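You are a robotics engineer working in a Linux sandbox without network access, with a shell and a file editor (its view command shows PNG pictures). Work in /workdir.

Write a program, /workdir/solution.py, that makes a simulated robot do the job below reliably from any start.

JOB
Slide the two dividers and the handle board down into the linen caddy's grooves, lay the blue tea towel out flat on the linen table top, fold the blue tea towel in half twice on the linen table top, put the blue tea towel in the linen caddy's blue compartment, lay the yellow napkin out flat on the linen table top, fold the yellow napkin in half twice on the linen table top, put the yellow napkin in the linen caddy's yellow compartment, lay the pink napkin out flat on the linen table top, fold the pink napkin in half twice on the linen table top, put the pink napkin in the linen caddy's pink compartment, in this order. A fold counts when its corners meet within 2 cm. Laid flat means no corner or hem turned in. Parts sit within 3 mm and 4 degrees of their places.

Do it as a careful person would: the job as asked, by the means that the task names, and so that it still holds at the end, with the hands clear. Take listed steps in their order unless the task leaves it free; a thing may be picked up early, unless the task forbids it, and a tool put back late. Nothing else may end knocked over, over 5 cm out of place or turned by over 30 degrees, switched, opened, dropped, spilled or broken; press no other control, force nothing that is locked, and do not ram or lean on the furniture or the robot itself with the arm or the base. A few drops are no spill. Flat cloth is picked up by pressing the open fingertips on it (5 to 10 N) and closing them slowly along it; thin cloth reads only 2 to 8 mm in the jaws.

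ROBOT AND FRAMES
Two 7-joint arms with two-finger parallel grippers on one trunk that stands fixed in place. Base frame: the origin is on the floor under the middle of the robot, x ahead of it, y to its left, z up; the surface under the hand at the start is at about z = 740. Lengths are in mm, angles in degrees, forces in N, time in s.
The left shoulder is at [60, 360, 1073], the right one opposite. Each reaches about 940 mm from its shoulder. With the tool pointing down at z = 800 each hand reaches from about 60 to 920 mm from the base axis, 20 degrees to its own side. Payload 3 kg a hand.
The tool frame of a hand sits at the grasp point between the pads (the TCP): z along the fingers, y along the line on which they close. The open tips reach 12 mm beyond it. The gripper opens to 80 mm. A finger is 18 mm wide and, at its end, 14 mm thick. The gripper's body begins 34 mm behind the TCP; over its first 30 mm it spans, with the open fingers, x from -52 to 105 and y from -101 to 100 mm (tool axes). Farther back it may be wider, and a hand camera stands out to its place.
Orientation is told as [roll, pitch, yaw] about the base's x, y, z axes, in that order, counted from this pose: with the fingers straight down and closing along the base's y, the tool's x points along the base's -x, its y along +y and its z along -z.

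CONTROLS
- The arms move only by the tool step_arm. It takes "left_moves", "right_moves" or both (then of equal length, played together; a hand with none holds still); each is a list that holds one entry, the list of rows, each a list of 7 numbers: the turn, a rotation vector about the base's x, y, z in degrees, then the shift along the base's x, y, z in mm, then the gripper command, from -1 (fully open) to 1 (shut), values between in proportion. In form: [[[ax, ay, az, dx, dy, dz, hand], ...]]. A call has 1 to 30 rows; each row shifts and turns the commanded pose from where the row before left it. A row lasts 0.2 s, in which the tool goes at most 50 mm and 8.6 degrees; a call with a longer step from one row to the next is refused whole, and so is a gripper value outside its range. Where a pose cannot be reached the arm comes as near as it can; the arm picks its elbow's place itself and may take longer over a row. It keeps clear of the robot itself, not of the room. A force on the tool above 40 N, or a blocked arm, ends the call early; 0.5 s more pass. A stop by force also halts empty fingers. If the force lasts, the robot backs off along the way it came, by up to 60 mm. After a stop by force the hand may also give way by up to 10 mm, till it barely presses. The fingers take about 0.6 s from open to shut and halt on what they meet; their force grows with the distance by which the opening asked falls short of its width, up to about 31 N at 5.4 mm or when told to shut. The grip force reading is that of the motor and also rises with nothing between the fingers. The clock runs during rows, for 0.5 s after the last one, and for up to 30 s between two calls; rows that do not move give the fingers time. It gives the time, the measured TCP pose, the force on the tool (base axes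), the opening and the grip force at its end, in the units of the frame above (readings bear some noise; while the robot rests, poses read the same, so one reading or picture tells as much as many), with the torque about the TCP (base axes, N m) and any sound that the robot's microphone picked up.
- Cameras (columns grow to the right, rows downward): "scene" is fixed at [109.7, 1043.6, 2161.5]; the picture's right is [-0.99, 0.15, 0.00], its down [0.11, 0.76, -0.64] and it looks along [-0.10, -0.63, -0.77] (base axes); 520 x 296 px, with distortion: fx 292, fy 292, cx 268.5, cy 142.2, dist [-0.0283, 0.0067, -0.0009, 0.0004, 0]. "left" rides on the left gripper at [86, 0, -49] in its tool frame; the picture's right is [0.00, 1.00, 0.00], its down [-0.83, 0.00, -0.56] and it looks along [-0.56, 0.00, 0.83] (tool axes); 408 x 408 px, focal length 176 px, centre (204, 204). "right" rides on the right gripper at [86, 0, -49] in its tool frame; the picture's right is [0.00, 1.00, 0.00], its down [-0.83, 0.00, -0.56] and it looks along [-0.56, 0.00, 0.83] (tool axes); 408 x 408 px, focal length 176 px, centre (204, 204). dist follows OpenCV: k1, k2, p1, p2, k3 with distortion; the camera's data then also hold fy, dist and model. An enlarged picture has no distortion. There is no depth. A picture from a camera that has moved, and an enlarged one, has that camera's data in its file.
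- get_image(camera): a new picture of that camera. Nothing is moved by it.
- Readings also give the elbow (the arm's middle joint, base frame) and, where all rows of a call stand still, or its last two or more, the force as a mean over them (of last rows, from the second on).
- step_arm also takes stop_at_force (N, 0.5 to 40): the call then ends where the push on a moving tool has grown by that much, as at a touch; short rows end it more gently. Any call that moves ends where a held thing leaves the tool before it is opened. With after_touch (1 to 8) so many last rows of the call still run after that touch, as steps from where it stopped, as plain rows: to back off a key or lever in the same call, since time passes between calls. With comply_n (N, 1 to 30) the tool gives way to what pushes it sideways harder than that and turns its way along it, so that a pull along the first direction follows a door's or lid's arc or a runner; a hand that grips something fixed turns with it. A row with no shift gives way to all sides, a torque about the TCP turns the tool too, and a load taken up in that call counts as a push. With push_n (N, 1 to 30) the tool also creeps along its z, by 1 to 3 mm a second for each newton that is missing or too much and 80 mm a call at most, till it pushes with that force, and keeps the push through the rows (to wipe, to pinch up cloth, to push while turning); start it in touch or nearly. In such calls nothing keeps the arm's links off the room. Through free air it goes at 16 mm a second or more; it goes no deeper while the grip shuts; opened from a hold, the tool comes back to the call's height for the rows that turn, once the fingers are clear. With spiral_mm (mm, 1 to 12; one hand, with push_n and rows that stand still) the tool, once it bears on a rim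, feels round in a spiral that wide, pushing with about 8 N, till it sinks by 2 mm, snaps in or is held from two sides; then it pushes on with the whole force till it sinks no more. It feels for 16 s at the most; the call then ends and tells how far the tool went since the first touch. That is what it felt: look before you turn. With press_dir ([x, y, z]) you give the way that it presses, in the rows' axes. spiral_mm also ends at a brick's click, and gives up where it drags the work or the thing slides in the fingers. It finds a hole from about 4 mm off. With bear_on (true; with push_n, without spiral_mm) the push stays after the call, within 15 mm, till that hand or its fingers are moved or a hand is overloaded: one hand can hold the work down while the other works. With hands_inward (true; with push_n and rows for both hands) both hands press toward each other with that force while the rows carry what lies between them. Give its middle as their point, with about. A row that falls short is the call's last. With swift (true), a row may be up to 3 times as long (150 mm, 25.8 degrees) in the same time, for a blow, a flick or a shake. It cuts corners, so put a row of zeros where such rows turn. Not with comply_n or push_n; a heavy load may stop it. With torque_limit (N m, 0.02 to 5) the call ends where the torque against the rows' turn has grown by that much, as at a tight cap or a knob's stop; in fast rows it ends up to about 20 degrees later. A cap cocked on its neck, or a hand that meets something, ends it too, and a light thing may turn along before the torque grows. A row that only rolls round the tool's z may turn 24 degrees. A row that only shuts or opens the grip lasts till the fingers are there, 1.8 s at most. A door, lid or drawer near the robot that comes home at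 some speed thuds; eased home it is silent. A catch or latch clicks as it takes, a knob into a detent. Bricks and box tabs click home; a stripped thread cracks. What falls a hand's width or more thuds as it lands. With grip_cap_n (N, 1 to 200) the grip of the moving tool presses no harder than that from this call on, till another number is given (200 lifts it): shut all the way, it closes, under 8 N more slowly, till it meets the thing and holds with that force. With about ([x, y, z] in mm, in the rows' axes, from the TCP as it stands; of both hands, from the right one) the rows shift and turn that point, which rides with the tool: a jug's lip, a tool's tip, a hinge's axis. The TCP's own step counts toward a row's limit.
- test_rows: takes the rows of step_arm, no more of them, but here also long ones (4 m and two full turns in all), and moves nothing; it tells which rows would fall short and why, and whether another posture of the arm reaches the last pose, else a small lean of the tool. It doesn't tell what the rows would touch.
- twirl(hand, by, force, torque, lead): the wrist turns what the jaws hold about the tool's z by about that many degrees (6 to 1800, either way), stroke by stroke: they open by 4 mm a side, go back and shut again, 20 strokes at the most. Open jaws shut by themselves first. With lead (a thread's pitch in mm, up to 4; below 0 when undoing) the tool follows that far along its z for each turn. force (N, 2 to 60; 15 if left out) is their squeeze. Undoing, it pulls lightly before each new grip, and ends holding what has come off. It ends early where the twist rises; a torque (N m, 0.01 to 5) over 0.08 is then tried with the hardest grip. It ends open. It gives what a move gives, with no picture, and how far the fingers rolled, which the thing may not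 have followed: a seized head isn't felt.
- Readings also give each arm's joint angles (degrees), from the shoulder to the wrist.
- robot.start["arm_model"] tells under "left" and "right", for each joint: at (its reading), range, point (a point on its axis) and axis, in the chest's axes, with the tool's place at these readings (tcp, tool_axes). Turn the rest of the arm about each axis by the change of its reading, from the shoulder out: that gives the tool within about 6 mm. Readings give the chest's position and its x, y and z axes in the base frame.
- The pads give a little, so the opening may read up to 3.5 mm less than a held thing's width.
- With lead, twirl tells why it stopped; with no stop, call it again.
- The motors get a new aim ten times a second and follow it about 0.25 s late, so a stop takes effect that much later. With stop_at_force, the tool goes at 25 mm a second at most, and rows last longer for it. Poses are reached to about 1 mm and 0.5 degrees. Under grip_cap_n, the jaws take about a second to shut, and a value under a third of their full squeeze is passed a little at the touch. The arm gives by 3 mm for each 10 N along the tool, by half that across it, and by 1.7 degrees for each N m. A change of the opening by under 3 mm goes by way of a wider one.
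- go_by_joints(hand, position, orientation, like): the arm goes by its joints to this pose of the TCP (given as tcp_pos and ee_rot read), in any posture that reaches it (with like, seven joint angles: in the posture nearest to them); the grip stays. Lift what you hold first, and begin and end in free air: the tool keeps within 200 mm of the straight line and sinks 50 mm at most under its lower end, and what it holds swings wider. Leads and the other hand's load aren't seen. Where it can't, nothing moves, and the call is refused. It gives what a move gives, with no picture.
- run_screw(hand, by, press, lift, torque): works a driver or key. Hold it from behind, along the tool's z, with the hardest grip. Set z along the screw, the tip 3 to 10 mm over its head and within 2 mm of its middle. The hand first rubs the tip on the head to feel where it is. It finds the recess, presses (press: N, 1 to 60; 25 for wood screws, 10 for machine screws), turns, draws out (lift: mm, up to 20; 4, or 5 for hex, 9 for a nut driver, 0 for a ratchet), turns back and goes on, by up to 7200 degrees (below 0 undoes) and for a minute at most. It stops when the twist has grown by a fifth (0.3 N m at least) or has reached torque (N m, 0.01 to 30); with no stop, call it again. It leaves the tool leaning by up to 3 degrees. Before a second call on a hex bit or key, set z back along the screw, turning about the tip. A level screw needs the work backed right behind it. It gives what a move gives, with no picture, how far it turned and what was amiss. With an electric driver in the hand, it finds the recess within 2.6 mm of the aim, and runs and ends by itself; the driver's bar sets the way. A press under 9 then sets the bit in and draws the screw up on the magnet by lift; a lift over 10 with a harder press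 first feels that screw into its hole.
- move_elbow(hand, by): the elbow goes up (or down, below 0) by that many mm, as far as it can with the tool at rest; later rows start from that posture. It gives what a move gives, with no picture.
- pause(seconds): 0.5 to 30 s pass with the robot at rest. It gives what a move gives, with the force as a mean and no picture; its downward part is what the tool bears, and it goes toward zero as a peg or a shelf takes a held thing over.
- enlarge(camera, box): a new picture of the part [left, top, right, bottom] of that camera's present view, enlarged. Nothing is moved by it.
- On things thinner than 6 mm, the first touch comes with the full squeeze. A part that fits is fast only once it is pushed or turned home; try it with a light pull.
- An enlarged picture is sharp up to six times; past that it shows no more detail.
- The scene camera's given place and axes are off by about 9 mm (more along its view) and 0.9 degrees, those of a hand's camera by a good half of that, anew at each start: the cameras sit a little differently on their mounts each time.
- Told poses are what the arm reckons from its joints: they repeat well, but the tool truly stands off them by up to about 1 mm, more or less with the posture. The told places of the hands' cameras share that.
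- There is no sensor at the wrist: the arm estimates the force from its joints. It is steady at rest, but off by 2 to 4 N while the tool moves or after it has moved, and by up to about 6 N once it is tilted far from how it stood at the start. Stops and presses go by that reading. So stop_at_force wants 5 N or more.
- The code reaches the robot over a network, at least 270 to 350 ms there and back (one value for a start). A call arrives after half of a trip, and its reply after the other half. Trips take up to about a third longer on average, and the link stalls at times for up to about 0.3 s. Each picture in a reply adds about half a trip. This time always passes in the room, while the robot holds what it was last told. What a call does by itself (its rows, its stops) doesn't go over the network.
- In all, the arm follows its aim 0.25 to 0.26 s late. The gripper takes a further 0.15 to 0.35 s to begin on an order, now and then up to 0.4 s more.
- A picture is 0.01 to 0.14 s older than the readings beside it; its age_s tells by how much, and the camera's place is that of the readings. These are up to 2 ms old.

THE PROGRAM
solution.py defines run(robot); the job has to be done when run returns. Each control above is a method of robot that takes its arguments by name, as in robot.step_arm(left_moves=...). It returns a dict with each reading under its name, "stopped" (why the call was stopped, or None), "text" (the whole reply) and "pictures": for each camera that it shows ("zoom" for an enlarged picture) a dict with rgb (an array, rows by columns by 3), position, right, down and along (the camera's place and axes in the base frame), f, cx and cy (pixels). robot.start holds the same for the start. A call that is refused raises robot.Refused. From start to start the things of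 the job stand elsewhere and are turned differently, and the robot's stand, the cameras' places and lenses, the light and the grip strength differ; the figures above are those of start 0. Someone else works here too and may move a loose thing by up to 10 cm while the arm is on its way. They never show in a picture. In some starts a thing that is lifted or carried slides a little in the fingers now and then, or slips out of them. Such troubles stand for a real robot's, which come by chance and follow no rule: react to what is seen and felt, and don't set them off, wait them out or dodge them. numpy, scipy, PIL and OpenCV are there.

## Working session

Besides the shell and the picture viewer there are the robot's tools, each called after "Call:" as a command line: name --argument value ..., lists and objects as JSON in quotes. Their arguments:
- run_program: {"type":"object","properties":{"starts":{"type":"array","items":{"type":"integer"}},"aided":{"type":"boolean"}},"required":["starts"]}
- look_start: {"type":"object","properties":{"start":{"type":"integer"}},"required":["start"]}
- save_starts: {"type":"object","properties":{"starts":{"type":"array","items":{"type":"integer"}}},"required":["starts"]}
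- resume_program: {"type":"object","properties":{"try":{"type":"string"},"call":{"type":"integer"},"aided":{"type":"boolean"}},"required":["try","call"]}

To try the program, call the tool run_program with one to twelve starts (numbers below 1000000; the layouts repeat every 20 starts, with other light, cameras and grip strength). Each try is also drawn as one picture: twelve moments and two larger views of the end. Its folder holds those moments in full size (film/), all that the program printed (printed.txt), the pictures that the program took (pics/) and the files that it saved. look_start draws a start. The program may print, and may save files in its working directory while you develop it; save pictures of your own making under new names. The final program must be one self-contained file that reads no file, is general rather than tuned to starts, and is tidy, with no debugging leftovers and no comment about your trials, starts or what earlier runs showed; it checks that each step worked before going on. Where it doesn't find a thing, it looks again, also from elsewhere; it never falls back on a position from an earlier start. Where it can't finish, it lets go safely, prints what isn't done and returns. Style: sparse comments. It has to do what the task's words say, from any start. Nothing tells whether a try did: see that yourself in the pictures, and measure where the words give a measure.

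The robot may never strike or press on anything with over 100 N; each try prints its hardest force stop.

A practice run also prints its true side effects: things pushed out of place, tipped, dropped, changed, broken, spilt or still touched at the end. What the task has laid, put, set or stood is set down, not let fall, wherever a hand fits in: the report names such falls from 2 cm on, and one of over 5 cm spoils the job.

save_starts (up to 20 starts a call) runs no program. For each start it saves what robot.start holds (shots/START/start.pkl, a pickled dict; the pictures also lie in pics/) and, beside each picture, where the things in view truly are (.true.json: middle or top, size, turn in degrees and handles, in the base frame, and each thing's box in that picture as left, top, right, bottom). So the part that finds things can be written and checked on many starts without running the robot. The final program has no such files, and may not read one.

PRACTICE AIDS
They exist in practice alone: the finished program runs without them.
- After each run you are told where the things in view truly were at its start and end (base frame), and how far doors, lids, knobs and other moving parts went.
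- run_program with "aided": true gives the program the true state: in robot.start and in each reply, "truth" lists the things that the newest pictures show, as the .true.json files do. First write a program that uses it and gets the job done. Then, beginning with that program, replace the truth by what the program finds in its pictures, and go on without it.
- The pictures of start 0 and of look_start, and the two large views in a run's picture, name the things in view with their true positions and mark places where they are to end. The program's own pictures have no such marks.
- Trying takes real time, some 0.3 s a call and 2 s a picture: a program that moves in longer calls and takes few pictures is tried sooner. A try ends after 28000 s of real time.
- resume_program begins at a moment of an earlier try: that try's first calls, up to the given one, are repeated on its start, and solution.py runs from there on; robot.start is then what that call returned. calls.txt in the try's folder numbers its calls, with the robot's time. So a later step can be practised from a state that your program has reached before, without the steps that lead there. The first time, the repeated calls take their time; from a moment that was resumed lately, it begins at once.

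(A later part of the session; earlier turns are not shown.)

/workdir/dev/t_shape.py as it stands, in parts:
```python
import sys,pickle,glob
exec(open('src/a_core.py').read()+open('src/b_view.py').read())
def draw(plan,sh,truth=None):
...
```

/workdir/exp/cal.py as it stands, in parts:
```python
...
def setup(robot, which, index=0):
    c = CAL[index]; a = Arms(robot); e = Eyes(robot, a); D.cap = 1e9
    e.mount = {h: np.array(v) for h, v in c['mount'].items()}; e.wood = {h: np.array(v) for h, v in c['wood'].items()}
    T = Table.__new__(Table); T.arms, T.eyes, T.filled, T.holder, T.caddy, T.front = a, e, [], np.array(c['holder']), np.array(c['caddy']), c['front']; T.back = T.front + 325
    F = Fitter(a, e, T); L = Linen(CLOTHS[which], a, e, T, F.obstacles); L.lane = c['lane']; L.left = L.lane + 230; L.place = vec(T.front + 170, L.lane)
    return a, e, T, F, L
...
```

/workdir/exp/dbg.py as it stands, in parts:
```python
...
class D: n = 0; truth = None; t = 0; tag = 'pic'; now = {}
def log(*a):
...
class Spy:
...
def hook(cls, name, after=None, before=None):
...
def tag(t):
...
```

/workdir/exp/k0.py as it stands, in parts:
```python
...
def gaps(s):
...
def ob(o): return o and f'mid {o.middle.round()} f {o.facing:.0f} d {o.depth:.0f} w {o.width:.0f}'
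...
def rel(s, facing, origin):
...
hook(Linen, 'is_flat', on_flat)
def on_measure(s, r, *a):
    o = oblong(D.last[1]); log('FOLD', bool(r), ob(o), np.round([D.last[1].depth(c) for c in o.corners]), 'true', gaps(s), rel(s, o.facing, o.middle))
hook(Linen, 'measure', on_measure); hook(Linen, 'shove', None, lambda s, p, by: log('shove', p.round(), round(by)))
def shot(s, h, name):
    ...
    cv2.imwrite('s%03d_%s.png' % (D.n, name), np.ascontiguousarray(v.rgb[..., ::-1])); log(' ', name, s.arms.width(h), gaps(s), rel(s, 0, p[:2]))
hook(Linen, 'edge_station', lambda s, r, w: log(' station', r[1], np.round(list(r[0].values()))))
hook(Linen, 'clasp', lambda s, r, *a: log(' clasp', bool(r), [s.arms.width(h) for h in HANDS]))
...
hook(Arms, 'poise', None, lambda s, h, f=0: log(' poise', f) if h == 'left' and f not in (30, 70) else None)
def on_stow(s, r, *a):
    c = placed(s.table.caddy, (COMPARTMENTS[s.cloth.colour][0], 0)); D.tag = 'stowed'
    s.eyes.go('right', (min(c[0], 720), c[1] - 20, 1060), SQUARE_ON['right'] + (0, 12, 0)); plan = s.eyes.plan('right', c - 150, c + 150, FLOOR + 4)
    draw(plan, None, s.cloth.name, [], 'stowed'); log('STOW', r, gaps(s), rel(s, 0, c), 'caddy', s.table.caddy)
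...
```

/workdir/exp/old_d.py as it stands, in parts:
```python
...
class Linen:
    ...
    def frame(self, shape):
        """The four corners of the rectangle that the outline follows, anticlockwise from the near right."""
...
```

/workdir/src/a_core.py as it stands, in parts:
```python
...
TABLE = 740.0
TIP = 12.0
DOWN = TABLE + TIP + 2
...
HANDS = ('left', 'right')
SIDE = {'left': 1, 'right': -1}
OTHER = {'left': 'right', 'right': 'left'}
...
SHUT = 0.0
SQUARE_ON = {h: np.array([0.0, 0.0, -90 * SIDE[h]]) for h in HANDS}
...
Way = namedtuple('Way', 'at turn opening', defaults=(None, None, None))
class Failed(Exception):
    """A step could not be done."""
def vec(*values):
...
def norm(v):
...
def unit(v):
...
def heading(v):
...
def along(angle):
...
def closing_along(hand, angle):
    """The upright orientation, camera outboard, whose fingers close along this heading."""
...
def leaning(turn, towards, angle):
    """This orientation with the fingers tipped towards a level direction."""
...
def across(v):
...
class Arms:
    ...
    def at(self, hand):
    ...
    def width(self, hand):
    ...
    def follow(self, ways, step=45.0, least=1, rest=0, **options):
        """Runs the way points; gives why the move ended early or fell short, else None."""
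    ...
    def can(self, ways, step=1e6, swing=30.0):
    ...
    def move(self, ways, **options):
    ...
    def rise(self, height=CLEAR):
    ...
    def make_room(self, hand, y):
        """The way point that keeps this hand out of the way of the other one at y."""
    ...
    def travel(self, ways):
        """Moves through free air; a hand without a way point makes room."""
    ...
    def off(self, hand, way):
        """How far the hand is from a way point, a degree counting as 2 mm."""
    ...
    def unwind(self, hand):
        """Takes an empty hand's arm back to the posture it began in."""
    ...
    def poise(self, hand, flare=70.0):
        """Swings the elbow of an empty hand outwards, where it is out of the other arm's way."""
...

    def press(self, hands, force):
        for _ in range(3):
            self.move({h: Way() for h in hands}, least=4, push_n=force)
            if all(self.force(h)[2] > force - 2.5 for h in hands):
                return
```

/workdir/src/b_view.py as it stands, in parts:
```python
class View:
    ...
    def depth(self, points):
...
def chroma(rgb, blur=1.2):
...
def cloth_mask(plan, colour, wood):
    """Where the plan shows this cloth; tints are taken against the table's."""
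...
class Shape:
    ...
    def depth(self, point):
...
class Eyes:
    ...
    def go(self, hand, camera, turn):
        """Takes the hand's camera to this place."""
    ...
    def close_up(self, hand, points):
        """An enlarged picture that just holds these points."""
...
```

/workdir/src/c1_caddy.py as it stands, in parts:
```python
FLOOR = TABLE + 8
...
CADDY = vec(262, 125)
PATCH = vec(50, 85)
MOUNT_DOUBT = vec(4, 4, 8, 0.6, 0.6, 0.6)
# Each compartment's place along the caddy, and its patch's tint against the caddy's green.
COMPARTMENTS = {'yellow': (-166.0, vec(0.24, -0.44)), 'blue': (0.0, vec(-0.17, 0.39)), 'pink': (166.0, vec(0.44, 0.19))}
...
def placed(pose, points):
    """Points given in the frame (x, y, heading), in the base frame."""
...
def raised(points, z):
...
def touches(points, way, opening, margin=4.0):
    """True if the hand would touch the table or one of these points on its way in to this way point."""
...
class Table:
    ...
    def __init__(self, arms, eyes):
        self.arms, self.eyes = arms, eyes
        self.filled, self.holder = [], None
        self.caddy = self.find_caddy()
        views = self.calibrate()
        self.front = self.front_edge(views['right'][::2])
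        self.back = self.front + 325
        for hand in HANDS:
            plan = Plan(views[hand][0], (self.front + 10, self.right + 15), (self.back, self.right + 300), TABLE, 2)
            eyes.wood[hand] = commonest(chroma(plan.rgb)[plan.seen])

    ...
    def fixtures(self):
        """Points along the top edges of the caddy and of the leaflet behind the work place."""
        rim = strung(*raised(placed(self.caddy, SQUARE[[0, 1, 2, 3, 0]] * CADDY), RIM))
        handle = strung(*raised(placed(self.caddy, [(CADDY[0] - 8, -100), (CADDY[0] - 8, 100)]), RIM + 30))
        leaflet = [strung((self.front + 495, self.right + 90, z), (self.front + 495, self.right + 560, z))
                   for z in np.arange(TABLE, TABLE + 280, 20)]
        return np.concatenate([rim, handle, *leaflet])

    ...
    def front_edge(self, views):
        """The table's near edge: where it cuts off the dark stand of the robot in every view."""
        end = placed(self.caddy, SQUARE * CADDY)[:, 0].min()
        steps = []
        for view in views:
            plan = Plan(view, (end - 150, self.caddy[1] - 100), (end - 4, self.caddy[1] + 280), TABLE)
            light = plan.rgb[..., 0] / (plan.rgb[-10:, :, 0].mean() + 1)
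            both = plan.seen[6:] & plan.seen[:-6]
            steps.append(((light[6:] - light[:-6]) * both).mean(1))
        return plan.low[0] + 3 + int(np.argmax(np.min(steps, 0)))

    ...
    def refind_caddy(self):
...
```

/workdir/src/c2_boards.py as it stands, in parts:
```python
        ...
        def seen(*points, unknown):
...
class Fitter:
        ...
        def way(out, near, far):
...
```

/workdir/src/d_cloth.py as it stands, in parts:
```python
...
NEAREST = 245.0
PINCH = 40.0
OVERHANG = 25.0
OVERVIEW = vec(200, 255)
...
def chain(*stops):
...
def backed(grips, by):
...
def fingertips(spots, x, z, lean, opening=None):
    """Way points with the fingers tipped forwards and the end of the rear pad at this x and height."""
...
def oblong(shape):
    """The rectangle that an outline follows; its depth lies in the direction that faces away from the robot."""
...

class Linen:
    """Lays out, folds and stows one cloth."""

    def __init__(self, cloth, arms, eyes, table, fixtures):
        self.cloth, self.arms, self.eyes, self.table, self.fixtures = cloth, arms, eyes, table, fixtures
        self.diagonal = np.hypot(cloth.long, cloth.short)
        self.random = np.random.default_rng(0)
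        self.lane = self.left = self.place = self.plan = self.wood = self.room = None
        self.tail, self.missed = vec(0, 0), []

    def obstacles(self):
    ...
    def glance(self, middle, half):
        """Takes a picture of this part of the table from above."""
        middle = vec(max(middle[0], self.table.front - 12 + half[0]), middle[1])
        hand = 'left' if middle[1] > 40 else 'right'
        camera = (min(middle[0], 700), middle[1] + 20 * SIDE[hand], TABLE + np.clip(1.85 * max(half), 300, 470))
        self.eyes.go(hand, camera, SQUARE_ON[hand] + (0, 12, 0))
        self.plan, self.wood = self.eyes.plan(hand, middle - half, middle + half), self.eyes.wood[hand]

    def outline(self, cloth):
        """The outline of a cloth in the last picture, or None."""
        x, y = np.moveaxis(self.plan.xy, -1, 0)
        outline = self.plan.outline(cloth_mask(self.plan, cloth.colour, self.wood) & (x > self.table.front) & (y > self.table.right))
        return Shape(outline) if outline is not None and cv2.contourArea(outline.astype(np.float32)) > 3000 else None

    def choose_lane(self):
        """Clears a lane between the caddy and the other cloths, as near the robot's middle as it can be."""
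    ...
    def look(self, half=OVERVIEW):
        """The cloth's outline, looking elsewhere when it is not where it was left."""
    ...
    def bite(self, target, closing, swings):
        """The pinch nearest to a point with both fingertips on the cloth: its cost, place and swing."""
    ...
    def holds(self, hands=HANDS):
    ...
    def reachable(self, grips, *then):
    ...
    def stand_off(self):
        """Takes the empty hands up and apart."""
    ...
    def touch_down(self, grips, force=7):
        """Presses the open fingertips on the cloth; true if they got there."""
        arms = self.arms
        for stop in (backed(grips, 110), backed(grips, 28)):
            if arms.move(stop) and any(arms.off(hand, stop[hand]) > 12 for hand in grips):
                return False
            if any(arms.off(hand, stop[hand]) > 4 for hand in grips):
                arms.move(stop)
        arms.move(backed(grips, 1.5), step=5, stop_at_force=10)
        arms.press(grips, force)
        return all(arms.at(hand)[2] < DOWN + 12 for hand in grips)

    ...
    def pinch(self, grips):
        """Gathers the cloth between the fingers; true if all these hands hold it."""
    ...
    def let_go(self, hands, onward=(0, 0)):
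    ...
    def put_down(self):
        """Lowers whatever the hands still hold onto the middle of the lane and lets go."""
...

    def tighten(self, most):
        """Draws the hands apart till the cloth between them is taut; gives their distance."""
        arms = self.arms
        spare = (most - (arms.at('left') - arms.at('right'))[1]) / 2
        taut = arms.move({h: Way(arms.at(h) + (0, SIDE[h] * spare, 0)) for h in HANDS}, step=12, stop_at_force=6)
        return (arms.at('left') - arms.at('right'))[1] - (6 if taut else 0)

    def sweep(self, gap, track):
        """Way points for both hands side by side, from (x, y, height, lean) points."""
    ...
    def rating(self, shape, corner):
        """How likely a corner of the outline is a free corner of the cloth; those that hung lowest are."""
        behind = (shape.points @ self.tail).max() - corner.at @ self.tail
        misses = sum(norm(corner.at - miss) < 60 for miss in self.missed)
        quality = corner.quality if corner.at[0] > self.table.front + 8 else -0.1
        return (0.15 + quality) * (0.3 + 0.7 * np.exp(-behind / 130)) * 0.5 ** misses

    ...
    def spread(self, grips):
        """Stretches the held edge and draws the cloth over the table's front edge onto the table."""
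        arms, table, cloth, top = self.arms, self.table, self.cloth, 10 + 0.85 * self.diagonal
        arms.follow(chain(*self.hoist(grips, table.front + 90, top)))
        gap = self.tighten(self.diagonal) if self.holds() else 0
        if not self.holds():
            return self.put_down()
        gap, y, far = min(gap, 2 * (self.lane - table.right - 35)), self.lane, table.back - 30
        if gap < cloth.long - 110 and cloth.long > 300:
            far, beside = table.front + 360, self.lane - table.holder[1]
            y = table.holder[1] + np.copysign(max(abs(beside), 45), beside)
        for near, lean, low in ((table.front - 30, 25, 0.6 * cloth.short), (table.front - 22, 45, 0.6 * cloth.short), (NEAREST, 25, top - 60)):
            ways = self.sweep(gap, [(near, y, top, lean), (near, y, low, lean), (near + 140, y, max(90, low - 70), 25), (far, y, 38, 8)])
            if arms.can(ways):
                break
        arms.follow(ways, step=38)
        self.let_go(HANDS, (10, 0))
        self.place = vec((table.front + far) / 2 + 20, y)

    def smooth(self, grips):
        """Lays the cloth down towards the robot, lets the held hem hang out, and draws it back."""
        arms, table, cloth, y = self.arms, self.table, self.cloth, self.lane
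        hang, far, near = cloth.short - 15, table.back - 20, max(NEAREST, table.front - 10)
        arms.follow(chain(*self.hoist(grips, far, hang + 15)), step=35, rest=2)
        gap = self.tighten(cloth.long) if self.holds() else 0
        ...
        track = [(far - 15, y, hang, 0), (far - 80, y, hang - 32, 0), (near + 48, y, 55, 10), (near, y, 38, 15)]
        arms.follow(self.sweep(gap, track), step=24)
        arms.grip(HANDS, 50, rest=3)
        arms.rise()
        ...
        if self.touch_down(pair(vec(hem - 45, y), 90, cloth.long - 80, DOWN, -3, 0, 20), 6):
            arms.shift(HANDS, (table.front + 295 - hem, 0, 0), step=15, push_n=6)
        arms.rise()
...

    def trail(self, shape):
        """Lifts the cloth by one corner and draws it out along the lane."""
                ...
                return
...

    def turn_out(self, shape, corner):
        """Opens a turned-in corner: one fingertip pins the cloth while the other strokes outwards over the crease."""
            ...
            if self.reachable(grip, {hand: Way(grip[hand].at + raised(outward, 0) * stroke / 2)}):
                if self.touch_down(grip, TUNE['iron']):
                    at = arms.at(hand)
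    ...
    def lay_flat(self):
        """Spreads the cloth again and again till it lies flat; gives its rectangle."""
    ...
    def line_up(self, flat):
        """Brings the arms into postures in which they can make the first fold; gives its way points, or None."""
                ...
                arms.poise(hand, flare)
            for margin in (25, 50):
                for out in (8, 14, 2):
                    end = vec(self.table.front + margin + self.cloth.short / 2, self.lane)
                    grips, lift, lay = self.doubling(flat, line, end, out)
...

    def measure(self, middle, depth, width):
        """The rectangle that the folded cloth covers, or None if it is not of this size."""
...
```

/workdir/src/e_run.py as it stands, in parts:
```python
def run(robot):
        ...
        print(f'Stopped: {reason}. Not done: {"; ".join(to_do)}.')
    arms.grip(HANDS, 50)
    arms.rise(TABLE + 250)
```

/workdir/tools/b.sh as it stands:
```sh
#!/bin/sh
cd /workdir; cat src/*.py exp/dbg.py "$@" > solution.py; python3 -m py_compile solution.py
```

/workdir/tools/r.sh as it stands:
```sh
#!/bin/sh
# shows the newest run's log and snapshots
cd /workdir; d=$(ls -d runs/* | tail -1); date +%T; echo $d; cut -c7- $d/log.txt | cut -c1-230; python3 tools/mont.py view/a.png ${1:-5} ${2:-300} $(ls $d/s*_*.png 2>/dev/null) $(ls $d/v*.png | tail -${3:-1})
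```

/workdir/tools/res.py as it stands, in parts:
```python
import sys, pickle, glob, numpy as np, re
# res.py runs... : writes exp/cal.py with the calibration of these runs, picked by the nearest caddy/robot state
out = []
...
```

```bash
cd /workdir; grep -h "STOP" runs/0[3-6]*/log.txt | cut -c13-70 | sed 's/[0-9.]\+/N/g' | sort | uniq -c | sort -rn | head; cp src/d_cloth.py exp/old_d_cloth_ctx9.py
python3 - <<'E'
import re
p = 'src/d_cloth.py'; s = open(p).read()
def rep(a, b, n=1):
    global s
    assert s.count(a) >= 1, a
    s = s.replace(a, b) if n == 0 else s.replace(a, b, n)
rep("OVERHANG = 25.0", "OVERHANG = 22.0")
rep("""

class Linen:""", """

def spans(shape, frame, corner):
    \"\"\"The depth and width of an outline at one corner of its rectangle, counted from the opposite sides.\"\"\"
    near = shape.points[np.linalg.norm(shape.points - frame.corners[corner], axis=1) < 45] - frame.corners[corner - 2]
    sides = [unit(frame.corners[corner - k] - frame.corners[corner - 2]) for k in ((1, 3) if corner % 2 else (3, 1))]
    return vec(*(np.abs(near @ across(side)).max(initial=0) for side in sides))


class Linen:""")
rep("""    def tighten(self, most):""", """    def lay(self, ways, step):
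        \"\"\"Carries the cloth through these way points; if that is cut short, puts it down and gives false.\"\"\"
        self.arms.follow(ways, step=step)
        arrived = all(self.arms.off(hand, stops[-1]) < 60 for hand, stops in ways.items())
        if not arrived:
            self.put_down()
        return arrived

    def tighten(self, most):""")
rep("""        arms.follow(ways, step=38)
        self.let_go(HANDS, (10, 0))
        self.place = vec((table.front + far) / 2 + 20, y)""", """        if self.lay(ways, 38):
            self.let_go(HANDS, (10, 0))
            self.place = vec((table.front + far) / 2 + 20, y)""")
rep("""        arms.follow(self.sweep(gap, track), step=24)
""", """        if not self.lay(self.sweep(gap, track), 24):
            return
""")
rep("(table.front - 30, 25, 0.6 * cloth.short), (table.front - 22, 45,", "(table.front - 34, 25, 0.6 * cloth.short), (table.front - 26, 45,")
rep("max(NEAREST, table.front - 10)", "max(NEAREST, table.front - 14)")
rep("table.front + 295 - hem", "table.front + 291 - hem")
rep("(x > table.front)" if False else "(x > self.table.front)", "(x > self.table.front - 4)")
rep("self.table.front - 12 + half[0]", "self.table.front - 16 + half[0]")
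rep("corner.at[0] > self.table.front + 8", "corner.at[0] > self.table.front + 4")
rep("table.front + 360", "table.front + 356")
rep("TUNE['iron']", "5")
a, b = s.index("    def trail(self, shape):"), s.index("    def turn_out(")
s = s[:a] + '''    def run_of(self, hand):
        """Where this hand begins and ends when it draws the cloth out along the lane."""
        return np.clip(self.lane + SIDE[hand] * self.diagonal * vec(0.5, -0.47), self.table.right + 45, self.left - 45)

    def draw_out(self, hand):
        """Lifts what this hand has pinched and draws it out along the lane."""
        (first, last), side, turn = self.run_of(hand), SIDE[hand], SQUARE_ON[hand]
        x, top = self.table.front + 146, TABLE + self.diagonal
        if self.lay({hand: [Way(raised(self.arms.at(hand), TABLE + 0.6 * self.diagonal)), Way((x, first, top), turn),
                            Way((x, first - side * 110, top - 70)), Way((x, last, TABLE + 40), turn)]}, 40):
            self.let_go([hand])
            self.place, self.tail = vec(x, self.lane), vec(0, side)

    def trail(self, shape):
        """Draws the cloth out by one corner."""
        arms = self.arms
        corners = sorted(shape.corners, key=lambda c: -self.rating(shape, c) * self.random.uniform(0.7, 1))
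        inner = [(shape.middle + (point - shape.middle) * 0.6, heading(point - shape.middle)) for point in shape.points[::40]]
        for target, closing in [(c.at, heading(c.inward)) for c in corners] + inner:
            cost, spot, swing = self.bite(target, closing, (0, 30, -30, 60, -60))
            for hand in sorted(HANDS, key=lambda h: -SIDE[h] * spot[1]) if cost < 80 else ():
                side, other = SIDE[hand], OTHER[hand]
                grip = {hand: Way(raised(spot, DOWN), closing_along(hand, closing + swing), PINCH + 4)}
                arms.move({other: arms.make_room(other, side * min(side * self.run_of(hand)[1], side * spot[1]))})
                if self.reachable(grip):
                    if self.pinch(grip):
                        self.draw_out(hand)
                    return
        for hand in HANDS:
            arms.unwind(hand)

''' + s[b:]
rep("""        return all(arms.at(hand)[2] < DOWN + 12 for hand in grips)""", """        return all(arms.at(hand)[2] < way.at[2] + 12 for hand, way in grips.items())""")
a = s.index("    def measure(self, middle, depth, width):")
s = s[:a] + '''    def measure(self, middle, size, corners):
        """The rectangle that the folded cloth covers, or None if layers stick out at the corners that should meet."""
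        self.place = middle
        shape = self.look(size / 2 + 45)
        found = oblong(shape)
        excess = np.max([spans(shape, found, corner) for corner in corners], 0) - size
        neat = (excess < (7.5, 4.5 + 0.02 * size[1])).all() and min(size - (found.depth, found.width), key=np.negative) < 7
        return found if neat and min(shape.depth(found.corners[corner]) for corner in corners) > -14 else None

    def fold_once(self, flat):
        """Lifts the flat cloth by its middle line and lays it down doubled, fold to the left; gives its rectangle, or None."""
        arms = self.arms
        ways = self.line_up(flat)
        if ways is None or not self.pinch(ways[0]):
            return None
        _, lift, lay = ways
        arms.follow(chain(*lift), step=25, rest=2)
        if not self.holds() or any(arms.off(hand, lift[-1][hand]) > 15 for hand in HANDS):
            return self.put_down()
        if not self.lay(chain(*lay), 15):
            return None
        fold = (arms.at('left') + arms.at('right'))[:2] / 2
        self.let_go(HANDS, (0, 25))
        self.stand_off()
        self.tail = vec(0, -1)
        return self.measure(fold + (0, 15 - flat.width / 4), vec(flat.depth, flat.width / 2), (0, 1))

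    def clasping(self, spots, lean):
        """Way points in which the rear fingers come up from under an overhanging hem and raise it."""
        tilt = np.radians(lean)
        opening = min(78, 35 / np.sin(tilt))
        deep = opening * np.sin(tilt) - 7
        track = ((-OVERHANG - 8, 40), (-OVERHANG - 8, -deep), (-max(6, OVERHANG - 0.7 * deep * np.tan(tilt)), -deep), (-10, -3), (-3, 3))
        return [fingertips(spots, self.table.front + x, z, lean, opening) for x, z in track]

    def edge_lean(self, spots):
        """Brings the hands over the table's front edge; gives the greatest lean at which they can clasp there."""
        arms = self.arms
        arms.travel(fingertips(spots, self.table.front + 106, 130, 10, 40))
        for flare in (30, 120):
            for hand in spots:
                arms.poise(hand, flare)
            for lean in (38, 31, 25, 20, 16, 12):
                if arms.can(chain(*self.clasping(spots, lean)), 50, 8.5):
                    return lean
        raise Failed("the table's front edge is out of reach")

    def slide(self, hem, inward, length, y):
        """Presses on the folded cloth and slides it till this hem overhangs the table's front edge."""
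        arms, inset = self.arms, np.clip(length / 2, 62, 85)
        goal = vec(self.table.front - OVERHANG - 3 + inset, y)
        for hand in ('right', 'left'):
            grip = {hand: Way(raised(hem + along(inward) * inset, DOWN), SQUARE_ON[hand] + (0, 0, inward), 40)}
            arms.travel(backed(grip, 110))
            if self.reachable(grip, {hand: Way(raised(goal, DOWN), SQUARE_ON[hand])}) and self.touch_down(grip, 6):
                arms.move({hand: Way(raised(goal, arms.at(hand)[2]), SQUARE_ON[hand])}, step=12, least=int(abs(inward) / 5) + 1)
                arms.rise()
                self.place = vec(self.table.front + length / 2, y)
                return True
        return False

    def clasp(self, hem, inward, length, width):
        """Takes all the layers of a hem between the fingers; gives the hands' places along the edge, or None."""
        arms, y = self.arms, np.clip(20, self.table.right + 140, self.left - 140)
        if not self.slide(hem, inward, length, y):
            return None
        spots = {'left': y + width / 2 - 30, 'right': y - width / 2 + 30} if width > 160 else {'right': y}
        lean = self.edge_lean(spots)
        ways = self.clasping(spots, lean)
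        arms.move(ways[0])
        arms.follow(chain(*ways[1:]), step=8, least=2)
        opening = ways[0]['right'].opening
        closing = [fingertips(spots, self.table.front - 3, 3, lean, w) for w in np.linspace(opening, 9, int(opening / 7))[1:]]
        arms.follow(chain(*closing), least=2)
        arms.grip(spots, SHUT, rest=2)
        if self.holds(spots):
            return spots
        arms.grip(spots, 40, rest=1)
        self.stand_off()
        return None

    def arc(self, spots, track):
        """Way points for clasping hands, from (distance from the front edge, height, lean) points."""
        return chain(*[fingertips(spots, self.table.front + x, z, lean) for x, z, lean in track])

    def far_hem(self, strip):
        """How far from the front edge the half that stays on the table ends, or None if that is not seen."""
        corner = vec(self.table.front + strip.depth - OVERHANG, self.place[1] - strip.width / 2)
        plan = self.eyes.plan('right', corner + (-55, 8), corner + (45, 100), TABLE + 3)
        mask = cloth_mask(plan, self.cloth.colour, self.eyes.wood['right']) > 0
        ends = np.where(mask, plan.xy[..., 0], 0).max(0)[mask[5] & plan.seen[-5] & ~mask[-5]]
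        return np.median(ends) - self.table.front if len(ends) > 30 else None

    def fold_again(self, strip):
        """Turns the near end of the doubled cloth over onto its far end; gives the packet, or None."""
        reach = strip.depth / 2 - OVERHANG
        spots = self.clasp(strip.corners[[0, 3]].mean(0), strip.facing, strip.depth, strip.width)
        if not spots or not self.lay(self.arc(spots, ((6, 16, 18), (0.45 * reach, 0.5 * reach, 8), (reach - 16, reach - 20, 0))), 12):
            return None
        far = self.far_hem(strip) or strip.depth - OVERHANG - 8
        # What is missing between the edge and the far hem is in the jaws, and falls forwards when they open.
        end = far - (strip.depth - far) - 6
        if not self.lay(self.arc(spots, ((end / 2 + 22, end / 2 - 14, -8), (end - 40, 40, -16), (end, 18, -20))), 12):
            return None
        self.let_go(spots, (15, 0))
        self.tail = vec(1, 0)
        return self.measure(vec(self.table.front + far - strip.depth / 4, self.place[1]), vec(strip.depth / 2, strip.width), (1,))

    def stowing(self, length, tilt):
        """Way points that draw the hanging packet over the caddy's wall and lay it in its compartment."""
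        caddy, hang = self.table.caddy, length - OVERHANG + TIP
        track = ((160, hang + 70, 0, 0), (140, hang + 35, 0, 0), (70, 0.8 * hang + 25, 10, 0.5), (10, 0.55 * hang + 20, 15, 1),
                 (31 - length / 2, 40, 15, 1))
        return [Way(raised(placed(caddy, (COMPARTMENTS[self.cloth.colour][0], -y)), TABLE + z),
                    leaning(leaning(vec(0, 0, caddy[2]), along(caddy[2] - 90), lean), along(caddy[2]), tilt * (part if tilt < 0 else 1)))
                for y, z, lean, part in track]

    def in_caddy(self, middle, half):
        """Looks at this part of the caddy; gives the points, in its frame, that have the cloth's colour."""
        caddy, (patch, contrast) = self.table.caddy, COMPARTMENTS[self.cloth.colour]
        middle, wood = placed(caddy, (middle, 0)), self.eyes.wood['right']
        self.eyes.go('right', (min(middle[0], 740), middle[1] - 20, TABLE + max(340, 1.6 * half)), SQUARE_ON['right'] + (0, 12, 0))
        plan = self.eyes.plan('right', middle - (half, 190), middle + (half, 190), FLOOR + 4)
        mask = cloth_mask(plan, self.cloth.colour, wood) & ((chroma(plan.rgb) - wood - GREEN) @ contrast > 0.5 * contrast @ contrast)
        points = plan.xy[cv2.morphologyEx(mask, cv2.MORPH_CLOSE, np.ones((13, 13))) > 0] - caddy[:2]
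        return points @ np.array([along(caddy[2]), along(caddy[2] + 90)]).T - (patch, 0)

    def stowed(self, packet):
        """True if the cloth lies inside its compartment and is still as long and wide as the packet was."""
        points = self.in_caddy(COMPARTMENTS[self.cloth.colour][0], 140)
        outside = (np.abs(points) > (86, 126)).any(1).sum()
        widths = np.histogram(points[:, 1], np.arange(-130, 131, 2))[0] / 2
        widths = widths[widths > 2 * PATCH[0] + 9]
        return outside < 150 and abs(2 * len(widths) - packet.width) < 18 and abs(np.median(widths) - packet.depth) < 14

    def fetch(self):
        """Takes the cloth back to the lane, if any of it lies in or on the caddy."""
        arms, caddy, patch = self.arms, self.table.caddy, COMPARTMENTS[self.cloth.colour][0]
        for _ in range(5):
            points = self.in_caddy(0, 300)
            points = points[(np.abs(points + (patch, 0)) < CADDY + (0, 55)).all(1) & (points[:, 1] < CADDY[1])]
            loose = points[(np.abs(points) > PATCH + 5).any(1)]
            if len(loose) < 600:
                return
            spots = points[::37]
            spots = spots[np.argsort(np.linalg.norm(spots - loose.mean(0), axis=1) + self.random.uniform(0, 25, len(spots)))]
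            grips = ({'right': Way(raised(placed(caddy, spot + (patch, 0)), DOWN + 8), vec(0, tilt, caddy[2] + yaw), 60)}
                     for spot in spots[::5][:30] for yaw, tilt in ((0, 0), (0, -10), (180, 0)))
            grip = next(filter(self.reachable, grips), None)
            if grip and self.pinch(grip):
                arms.move({'left': arms.make_room('left', self.run_of('right')[1])})
                return self.draw_out('right')

    def stow(self, packet):
        """Carries the packet into its compartment by the side where its hems meet; true if it lies there."""
        arms, table, hang = self.arms, self.table, packet.width - OVERHANG
        table.refind_caddy()
        routes = (self.stowing(packet.width, tilt) for tilt in (0, -8, 8, 14, -14, 20))
        route = next((r for r in routes if not touches(self.fixtures(), r[-1], 26) and arms.can({'right': r})), None)
        if route is None:
            raise Failed(f'the {self.cloth.colour} compartment is out of reach')
        spots = self.clasp(packet.corners[:2].mean(0), packet.facing + 90, packet.width, packet.depth)
        if not spots:
            return False
        track = ((6, 16, 18), (0.35 * hang, 0.5 * hang, 5), (0.7 * hang, hang, 0), (0.7 * hang, hang + 70, 0))
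        if not self.lay(self.arc(spots, track), 20):
            return False
        if self.lay({'right': [route[0]] * 3}, 25) and self.lay({'right': route[1:]}, 15):
            self.let_go(spots, along(table.caddy[2] + 90) * 15)
        if self.stowed(packet):
            return True
        self.fetch()
        return False

    def put_away(self):
        """Takes the cloth through all its steps; where one of them spoils it, they begin again."""
        self.choose_lane()
        for _ in range(7):
            strip = self.fold_once(self.lay_flat())
            packet = strip and self.fold_again(strip)
            if packet and self.stow(packet):
                return self.table.filled.append(self.cloth.colour)
        raise Failed(f'the {self.cloth.name} would not fold neatly')
'''
rep("min(size - (found.depth, found.width), key=np.negative) < 7", "max(size - (found.depth, found.width)) < 7")
rep("end = vec(self.table.front + margin +", "end = vec(self.table.front + margin +")
rep("for margin in (25, 50):", "for margin in (21, 46):")
open(p, 'w').write(s)

p = 'src/c1_caddy.py'; s = open(p).read()
rep("self.back = self.front + 325", "self.back = self.front + 321")
rep("self.front + 495", "self.front + 491", 0)
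rep("return plan.low[0] + 3 + int(", "return plan.low[0] + 7 + int(")
rep("MOUNT_DOUBT =", "GREEN = vec(-0.31, 0.15)\nMOUNT_DOUBT =")
open(p, 'w').write(s)

p = 'src/a_core.py'; s = open(p).read()
rep("""    def press(self, hands, force):""", """    def release(self):
        \"\"\"Sets down whatever the hands hold and takes them clear.\"\"\"
        holding = [h for h in HANDS if self.opening[h] == SHUT and self.width(h) > 0.8]
        if holding:
            self.move({h: Way((*self.at(h)[:2], DOWN)) for h in holding}, step=5, stop_at_force=6)
        self.grip(HANDS, 50)
        self.rise(TABLE + 250)

    def press(self, hands, force):""")
open(p, 'w').write(s)
p = 'src/e_run.py'; s = open(p).read()
rep("""    arms.grip(HANDS, 50)
    arms.rise(TABLE + 250)
""", "    arms.release()\n")
open(p, 'w').write(s)
p = 'exp/cal.py'; s = open(p).read()
rep("c['front']; T.back = T.front + 325", "c['front'] + 4 * (index < 6); T.back = T.front + 321")
open(p, 'w').write(s)

p = 'exp/k0.py'; s = open(p).read()
rep("hook(Linen, 'edge_station', lambda s, r, w: log(' station', r[1], np.round(list(r[0].values()))))", """hook(Linen, 'edge_lean', lambda s, r, w: log(' station', r, np.round(list(w.values()))))
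hook(Linen, 'far_hem', lambda s, r, w: log(' far', r and round(r), 'depth', round(w.depth), 'true', rel(s, 0, vec(s.table.front, s.place[1]))), tag('far'))
hook(Linen, 'fetch', None, lambda s: log(' fetch'))""")
a, b = s.index("def on_measure"), s.index("hook(Linen, 'measure'")
s = s[:a] + '''def on_measure(s, r, middle, size, corners):
    sh = D.last[1]; o = oblong(sh); log('FOLD', bool(r), ob(o), 'excess', *[(spans(sh, o, c) - size).round() for c in corners], np.round([sh.depth(c) for c in o.corners]), 'true', gaps(s), rel(s, o.facing, o.middle))
    if len(corners) == 1 and D.close:
        c = raised(o.corners[1] + (-12, 12), TABLE + 4); D.tag = 'corner'; s.eyes.go('right', c + (20, -60, 170), SQUARE_ON['right'] + (0, 12, 0))
        v = s.eyes.close_up('right', [c + (x, y, 0) for x in (-45, 45) for y in (-45, 45)]); cv2.imwrite('s%03d_corner.png' % D.n, np.ascontiguousarray(v.rgb[..., ::-1]))
D.close = True
''' + s[b:]
a, b = s.index("def on_stow"), s.index("def tb(")
s = s[:a] + '''def on_stowed(s, r, packet):
    c = placed(s.table.caddy, (COMPARTMENTS[s.cloth.colour][0], 0)); p = D.points; w = np.histogram(p[:, 1], np.arange(-130, 131, 2))[0] / 2; w = w[w > 109]
    log('STOW', r, 'out', (np.abs(p) > (86, 126)).any(1).sum(), 2 * len(w) - round(packet.width), len(w) and round(np.median(w) - packet.depth), gaps(s), rel(s, 0, c))
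hook(Linen, 'stowed', on_stowed, tag('stowed')); hook(Linen, 'in_caddy', lambda s, r, *a: setattr(D, 'points', r))
''' + s[b:]
open(p, 'w').write(s)
E
grep -n "front" src/c2_boards.py | cut -c1-140
cat > exp/p1.py <<'E'
def run(robot):
    robot = Spy(robot); t = robot.start['time_s']; k = 0 if t < 400 else 1 if t < 500 else 2
    a, e, T, F, L = setup(robot, k, k)
    try:
        strip = L.fold_once(L.lay_flat()); packet = strip and L.fold_again(strip)
        packet = packet or oblong(D.last[1]); L.stow(packet)
        if FETCH: L.fetch(); L.put_away()
    except Failed as f: log('FAILED', f)
    except Exception:
        import traceback; log(traceback.format_exc()[-700:])
FETCH = False
E
tools/b.sh exp/k0.py exp/cal.py exp/p1.py
```

```text
     17 STOP stopped in row N (left hand): the held thing left the
     12 STOP stopped in row N (right hand): the held thing left th
     12 STOP stopped in row N (right hand): the force on the tool 
     11 STOP stopped in row N (right hand): the held thing left t
      9 STOP stopped in row N (left hand): the force on the tool p
      6 STOP stopped in row N (left hand): the arm was blocked (ar
      2 STOP stopped in row N (right hand): the force on the tool
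      2 STOP stopped in row N (left hand): the arm was blocked (a
      1 STOP stopped in row N (left hand): the arm was blocked (ha
      1 STOP stopped (left hand): the arm was blocked (arm near th
143:        self.low = vec(table.front - 10, table.right - 290)
144:        self.high = vec(table.front + 500, table.right + 400)
206:        return vec(self.table.front + 175, self.table.right + 120, 0)
309:        inland = vec(max(0, self.table.front + 140 - high.at[0]), 0, 0)
414:                middle = vec(self.table.front + x, max(y, self.table.right + 60), TABLE + 170)
Traceback (most recent call last):
  File "<stdin>", line 309, in <module>
ValueError: substring not found
```

Call:
resume_program --try "040_start164" --call 145 --aided true

```text
start 164: the program crashed; ended at 347 s after 0 calls; force stops 0; side effects: ln end on the floor; ln divider0 on the floor; ln divider1 on the floor; picture: runs/063_start164/film.png
truly, at the start (base frame, mm): caddy handle board middle [771.0, -183.0, 780.0], turned -86.0 degrees; white divider middle [695.0, -188.0, 765.0], turned -86.0 degrees; white divider middle [733.0, -186.0, 765.0], turned -86.0 degrees; blue tea towel middle [550.0, -93.0, 756.0], its own corners [[515.0, -39.0, 741.0], [432.0, -131.0, 741.0], [628.0, -135.0, 741.0], [572.0, 33.0, 741.0]], 41% lying open; linen table top top [674.0, -111.0, 740.0], turned -90.0 degrees; linen caddy's blue compartment top [626.0, -495.0, 748.0], turned -90.0 degrees; yellow napkin middle [477.0, 221.0, 757.0], its own corners [[418.0, 308.0, 741.0], [379.0, 180.0, 741.0], [504.0, 148.0, 741.0], [598.0, 246.0, 741.0]], 31% lying open; linen caddy's yellow compartment top [460.0, -495.0, 748.0], turned -90.0 degrees; pink napkin middle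 [741.0, 259.0, 757.0], its own corners [[762.0, 385.0, 769.0], [744.0, 314.0, 741.0], [786.0, 149.0, 741.0], [654.0, 245.0, 741.0]], 32% lying open; linen caddy's pink compartment top [792.0, -495.0, 748.0], turned -90.0 degrees; linen caddy middle [626.0, -495.0, 779.0], turned -90.0 degrees; slotted holder middle [733.0, -186.0, 748.0], turned -86.0 degrees
truly, at the end (base frame, mm): blue tea towel middle [474.0, -81.0, 741.0], its own corners [[352.0, -279.0, 741.0], [340.0, 109.0, 741.0], [596.0, 121.0, 741.0], [608.0, -273.0, 741.0]], 100% lying open; linen table top top [674.0, -111.0, 740.0], turned -90.0 degrees; linen caddy's blue compartment top [626.0, -495.0, 748.0], turned -90.0 degrees; yellow napkin middle [477.0, 221.0, 757.0], its own corners [[418.0, 308.0, 741.0], [379.0, 180.0, 741.0], [504.0, 148.0, 741.0], [598.0, 246.0, 741.0]], 31% lying open; linen caddy's yellow compartment top [460.0, -495.0, 748.0], turned -90.0 degrees; pink napkin middle [741.0, 259.0, 757.0], its own corners [[762.0, 385.0, 769.0], [744.0, 314.0, 741.0], [786.0, 149.0, 741.0], [654.0, 245.0, 741.0]], 32% lying open; linen caddy's pink compartment top [792.0, -495.0, 748.0], turned -90.0 degrees
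Traceback (most recent call last):
  File "solution.py", line 1926, in <module>
    hook(Linen, 'edge_station', lambda s, r, w: log(' station', r[1], np.round(list(r[0].values()))))
    ~~~~^^^^^^^^^^^^^^^^^^^^^^^^^^^^^^^^^^^^^^^^^^^^^^^^^^^^^^^^^^^^^^^^^^^^^^^^^^^^^^^^^^^^^^^^^^^^^
  File "solution.py", line 1878, in hook
    f = getattr(cls, name)
AttributeError: type object 'Linen' has no attribute 'edge_station'
```

```bash
cd /workdir; tools/r.sh 3 400 2
```

```text
09:11:06
runs/063_start164cut: runs/063_start164/log.txt: No such file or directory
ls: cannot access 'runs/063_start164/v*.png': No such file or directory
Traceback (most recent call last):
  File "/workdir/tools/mont.py", line 14, in <module>
    mont(sys.argv[4:],sys.argv[1],int(sys.argv[2]),int(sys.argv[3]) or None)
    ~~~~^^^^^^^^^^^^^^^^^^^^^^^^^^^^^^^^^^^^^^^^^^^^^^^^^^^^^^^^^^^^^^^^^^^^
  File "/workdir/tools/mont.py", line 6, in mont
    w=max(i.width for i in ims);h=max(i.height for i in ims)
ValueError: max() iterable argument is empty
```

```bash
cd /workdir; python3 - <<'E'
p = 'exp/k0.py'; s = open(p).read()
def rep(a, b):
    global s
    assert a in s, a
    s = s.replace(a, b)
rep("hook(Linen, 'edge_station', lambda s, r, w: log(' station', r[1], np.round(list(r[0].values()))))", """hook(Linen, 'edge_lean', lambda s, r, w: log(' station', r, np.round(list(w.values()))))
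hook(Linen, 'far_hem', lambda s, r, w: log(' far', r and round(r), 'depth', round(w.depth), 'true', rel(s, 0, vec(s.table.front, s.place[1]))), tag('far'))
hook(Linen, 'fetch', None, lambda s: log(' fetch'))""")
a, b = s.index("def on_measure"), s.index("hook(Linen, 'measure'")
s = s[:a] + '''def on_measure(s, r, middle, size, corners):
    sh = D.last[1]; o = oblong(sh); log('FOLD', bool(r), ob(o), 'excess', *[(spans(sh, o, c) - size).round() for c in corners], np.round([sh.depth(c) for c in o.corners]), 'true', gaps(s), rel(s, o.facing, o.middle))
    if len(corners) == 1 and D.close:
        c = raised(o.corners[1] + (-12, 12), TABLE + 4); D.tag = 'corner'; s.eyes.go('right', c + (20, -60, 170), SQUARE_ON['right'] + (0, 12, 0))
        v = s.eyes.close_up('right', [c + (x, y, 0) for x in (-45, 45) for y in (-45, 45)]); cv2.imwrite('s%03d_corner.png' % D.n, np.ascontiguousarray(v.rgb[..., ::-1]))
D.close = True
''' + s[b:]
a = s.index("def on_stow")
s = s[:a] + '''def on_stowed(s, r, packet):
    c = placed(s.table.caddy, (COMPARTMENTS[s.cloth.colour][0], 0)); p = D.points; w = np.histogram(p[:, 1], np.arange(-130, 131, 2))[0] / 2; w = w[w > 109]
    log('STOW', r, 'out', (np.abs(p) > (86, 126)).any(1).sum(), 2 * len(w) - round(packet.width), len(w) and round(np.median(w) - packet.depth), gaps(s), rel(s, 0, c))
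hook(Linen, 'stowed', on_stowed, tag('stowed')); hook(Linen, 'in_caddy', lambda s, r, *a: setattr(D, 'points', r))
'''
open(p, 'w').write(s)
E
tools/b.sh exp/k0.py exp/cal.py exp/p1.py; python3 -c "
import runpy; runpy.run_path('solution.py')"; grep -h -B1 -A1 "held thing" runs/0{39,40,59,6}*/log.txt | cut -c7-130 | sed 's/stopped in row//; s/the held thing left the tool.*before it was opened//' | grep -v '^--' | paste - - - | sed 's/  */ /g' | cut -c1-260 | head -40
```

```text
 416] look 31 blue area 0.81 open 0.8	 434] STOP 6 (left hand): the held thing left the tool; the commanded pose is now the measured one	 440] pinch True [('l', 1.9, [0.0, 3.0, -84.0]), ('r', 2.2, [-0.0, 3.0, 96.0])]
	 936] look 45 blue area 0.45 open 0.44	 950] STOP 4 (left hand): the held thing left the tool; the commanded pose is now the measured one
 952] pinch True [('l', 4.8, [0.0, -10.0, -166.0]), ('r', 2.2, [-0.0, -10.0, 14.0])]		 260] look 29 blue area 0.41 open 0.4
 278] STOP 4 (right hand): the held thing left the tool; the commanded pose is now the measured one	 279] pinch True [('l', 2.7, [0.0, 3.0, -169.0]), ('r', 4.2, [0.0, 3.0, 11.0])]	
 897] look 44 blue area 0.63 open 0.62	 911] STOP 5 (left hand): the held thing left the tool; the commanded pose is now the measured one	 916] pinch False [('l', 40.7, [-0.0, 3.0, -88.0]), ('r', 39.9, [0.0, 3.0, 92.0])]
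	 479] look 32 blue area 0.55 open 0.55	 498] STOP 4 (right hand): the held thing left the tool; the commanded pose is now the measured one
 500] pinch True [('l', 2.7, [-0.0, 3.0, -71.0]), ('r', 2.4, [-0.0, 3.0, 109.0])]		 247] look 25 blue area 0.41 open 0.41
 272] STOP 6 (left hand): the held thing left the tool; the commanded pose is now the measured one	 274] pinch True [('l', 3.2, [0.0, 3.0, -43.0]), ('r', 2.9, [0.0, 3.0, 137.0])]	
 350] look 28 blue area 0.31 open 0.31	 364] STOP 4 (left hand): the held thing left the tool; the commanded pose is now the measured one	 366] pinch True [('l', 3.2, [0.0, -10.0, -136.0]), ('r', 2.2, [0.0, -10.0, 44.0])]
	 809] trail	 826] STOP 1 (left hand): the held thing left the tool; the commanded pose is now the measured one
 826] pinch True [('l', 8.5, [0.0, 0.0, -107.0])]		 291] look 27 blue area 0.41 open 0.41
 306] STOP 5 (right hand): the held thing left the tool; the commanded pose is now the measured one	 308] pinch True [('l', 2.6, [0.0, 3.0, -70.0]), ('r', 2.6, [0.0, 3.0, 110.0])]	
 674] look 36 blue area 0.29 open 0.26	 698] STOP 6 (left hand): the held thing left the tool; the commanded pose is now the measured one	 705] pinch True [('l', 2.3, [0.0, 3.0, -140.0]), ('r', 2.6, [0.0, 3.0, 40.0])]
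	1099] look 46 blue area 0.72 open 0.71	1114] STOP 4 (right hand): the held thing left the tool; the commanded pose is now the measured one
1117] pinch True [('l', 2.6, [0.0, 3.0, -88.0]), ('r', 3.6, [0.0, 3.0, 92.0])]		1230] look 50 blue area 0.76 open 0.76
1248] STOP 6 (left hand): the held thing left the tool; the commanded pose is now the measured one	1249] pinch True [('l', 2.6, [-0.0, 3.0, -86.0]), ('r', 4.0, [-0.0, 3.0, 94.0])]	
 76] grasp 0.09 262 OK	 91] STOP 5 (right hand): the held thing left the tool; the commanded pose is now the ['left_moves', 'right_	 99] pinch True [('l', 2.6, -166, 758), ('r', 8.6, 13, 758)] [(8, 754.8), (8, 754.7)]
	 67] grasp 0.23 249 OK	 81] STOP 6 (left hand): the held thing left the tool; the commanded pose is now the ['left_moves', 'right_
 84] pinch True [('l', 3.2, -69, 756), ('r', 4.0, 110, 755)] [(8, 754.9), (7, 754.5)]		 71] grasp 0.15 236 OK
 87] STOP 6 (left hand): the held thing left the tool; the commanded pose is now the ['left_moves', 'right_	 88] pinch True [('l', 2.7, -17, 759), ('r', 2.3, 162, 759)] [(7, 755.7), (6, 755.8)]	
 386] fold1 True	 406] STOP 9 (left hand): the held thing left the tool; the commanded pose is now the ['left_moves', 'right_	 410] pinch True [('l', 6.2, -171, 758), ('r', 4.3, 8, 760)] [(8, 755.6), (7, 757.3)]
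	 430] fold2 True	 450] STOP 15 (right hand): the held thing left the tool; the commanded pose is now th ['right_moves']
 457] scoop True 9.0		 0] layout 10
 35] STOP 7 (right hand): the held thing left the tool; the commanded pose is now the ['right_moves']	 54] STOP 2 (right hand): the force on the tool passed its limit at 40 N (the reading ['right_moves'] time_s	
 156] grasp 0.08 235 OK	 170] STOP 4 (left hand): the held thing left the tool; the commanded pose is now the ['left_moves', 'right_	 172] pinch True [('l', 4.4, -97, 759), ('r', 2.3, 52, 757)] [(6, 754.4), (5, 754.7)]
	 0] layout 13	 48] STOP 19 (right hand): the held thing left the tool; the commanded pose is now th ['right_moves']
 64] LANE blue 121 right -118 front 325		 106] trail
 119] STOP 6 (left hand): the held thing left the tool; the commanded pose is now the ['left_moves', 'push_n	 121] pinch True [('l', 3.7, -104, 760)] [(8, 756.0)]	
 286] grasp 0.11 228 OK	 298] STOP 5 (left hand): the held thing left the tool; the commanded pose is now the ['left_moves', 'right_	 304] pinch True [('l', 2.4, -13, 758), ('r', 2.4, 166, 758)] [(6, 755.6), (5, 755.9)]
	 527] line_up [(array([572., 96., 769.]), array([ 17., -8., -182.])), (array([378., 96., 769.]), array([-17., -8., 	 539] STOP 3 (right hand): the held thing left the tool; the commanded pose is now the ['left_moves', 'right_
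 541] pinch True [('l', 2.0, -179, 760), ('r', 3.1, 0, 759)] [(8, 757.1), (7, 756.1)]		 280] grasp 0.08 219 OK
 294] STOP 4 (left hand): the held thing left the tool; the commanded pose is now the ['left_moves', 'right_	 300] pinch True [('l', 3.4, -142, 758), ('r', 1.7, 37, 757)] [(7, 755.2), (6, 753.9)]	
 111] trail	 133] STOP 1 (left hand): the held thing left the tool; the commanded pose is now the ['left_moves'] 	 139] pinch True [('l', 2.5, -35, 757)] [(7, 755.2)]
	 204] grasp 0.09 189 OK	 216] STOP 5 (right hand): the held thing left the tool; the commanded pose is now the ['left_moves', 'right_
 222] pinch True [('l', 2.2, -105, 758), ('r', 3.5, 74, 760)] [(6, 755.1), (6, 756.8)]		 305] grasp 0.07 216 OK
 318] STOP 5 (left hand): the held thing left the tool; the commanded pose is now the ['left_moves', 'right_	 325] pinch True [('l', 1.9, -149, 757), ('r', 2.4, 30, 757)] [(7, 754.4), (7, 754.4)]	
```

Call:
resume_program --try "040_start164" --call 145 --aided true

```text
start 164: the program ran to its end; ended at 501 s after 71 calls; force stops 0; side effects: ln end on the floor; ln divider0 on the floor; ln divider1 on the floor; picture: runs/064_start164/film.png
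truly, at the start (base frame, mm): caddy handle board middle [771.0, -183.0, 780.0], turned -86.0 degrees; white divider middle [695.0, -188.0, 765.0], turned -86.0 degrees; white divider middle [733.0, -186.0, 765.0], turned -86.0 degrees; blue tea towel middle [550.0, -93.0, 756.0], its own corners [[515.0, -39.0, 741.0], [432.0, -131.0, 741.0], [628.0, -135.0, 741.0], [572.0, 33.0, 741.0]], 41% lying open; linen table top top [674.0, -111.0, 740.0], turned -90.0 degrees; linen caddy's blue compartment top [626.0, -495.0, 748.0], turned -90.0 degrees; yellow napkin middle [477.0, 221.0, 757.0], its own corners [[418.0, 308.0, 741.0], [379.0, 180.0, 741.0], [504.0, 148.0, 741.0], [598.0, 246.0, 741.0]], 31% lying open; linen caddy's yellow compartment top [460.0, -495.0, 748.0], turned -90.0 degrees; pink napkin middle [741.0, 259.0, 757.0], its own corners [[762.0, 385.0, 769.0], [744.0, 314.0, 741.0], [786.0, 149.0, 741.0], [654.0, 245.0, 741.0]], 32% lying open; linen caddy's pink compartment top [792.0, -495.0, 748.0], turned -90.0 degrees; linen caddy middle [626.0, -495.0, 779.0], turned -90.0 degrees; slotted holder middle [733.0, -186.0, 748.0], turned -86.0 degrees
truly, at the end (base frame, mm): blue tea towel middle [622.0, -490.0, 752.0], its own corners [[560.0, -399.0, 752.0], [570.0, -397.0, 754.0], [560.0, -397.0, 749.0], [560.0, -395.0, 751.0]], 26% lying open; linen table top top [674.0, -111.0, 740.0], turned -90.0 degrees; linen caddy's blue compartment top [626.0, -495.0, 748.0], turned -90.0 degrees; yellow napkin middle [477.0, 221.0, 757.0], its own corners [[418.0, 308.0, 741.0], [379.0, 180.0, 741.0], [504.0, 148.0, 741.0], [598.0, 246.0, 741.0]], 31% lying open; linen caddy's yellow compartment top [460.0, -495.0, 748.0], turned -90.0 degrees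; pink napkin middle [741.0, 259.0, 757.0], its own corners [[762.0, 385.0, 769.0], [744.0, 314.0, 741.0], [786.0, 149.0, 741.0], [654.0, 245.0, 741.0]], 32% lying open; linen caddy's pink compartment top [792.0, -495.0, 748.0], turned -90.0 degrees; linen caddy middle [626.0, -495.0, 779.0], turned -90.0 degrees; slotted holder middle [733.0, -185.0, 748.0], turned -86.0 degrees
```

```bash
cd /workdir; tools/r.sh 3 400 2
```

```text
09:20:00
runs/064_start164
 349] look 1 blue area 1.00 open 1.0
 349] FLAT mid [474. -80.] f 2 d 258 w 394 [258. 396. 258. 393.] [-4. -2. -4. -3.] true [388, 256, 394, 256, 469, 467] [[-129, -194, 1], [-127, 194, 1], [130, 196, 1], [127, -198, 1]]
 356]  line_up [(array([576.,  57., 769.]), array([  17.,   -8., -182.])), (array([378.,  57., 769.]), array([-17.,  -8.,   2.]))]
 370]  pinch True [('l', 2.3, -177, 754), ('r', 2.0, 2, 756)] [(8, 754.5), (5, 755.1)]
 390] look 2 blue area 0.52 open 0.54
 390] FOLD True mid [477. -27.] f 1 d 261 w 203 excess [4. 6.] [3. 6.] [-4. -7.  0. -2.] true [4, 256, 8, 253, 259, 250] [[-129, -97, 2], [-126, -95, 1], [131, -95, 1], [124, -100, 2]]
 408]  station 38 [ 78. -64.]
 421]  clasp True [2.7, 3.5]
 425]  far 232 depth 261 true [[92, -97, 112], [91, -94, 105], [233, -96, 1], [227, -101, 2]]
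 436] look 4 blue area 0.26 open 0.27
 436] FOLD True mid [499.   7.] f 1 d 133 w 202 excess [ 4. -1.] [-4. -4. -1. -3.] true [11, 17, 7, 4, 6, 12] [[61, -97, 5], [50, -95, 6], [66, -97, 1], [61, -101, 3]]
 463]  station 38 [7.]
 476]  clasp True [80.0, 4.7]
 500] STOW True out 0 -2 -2 [10, 11, 3, 4, 4, 11] [[-66, 95, 12], [-56, 97, 14], [-66, 97, 9], [-66, 99, 11]]
```

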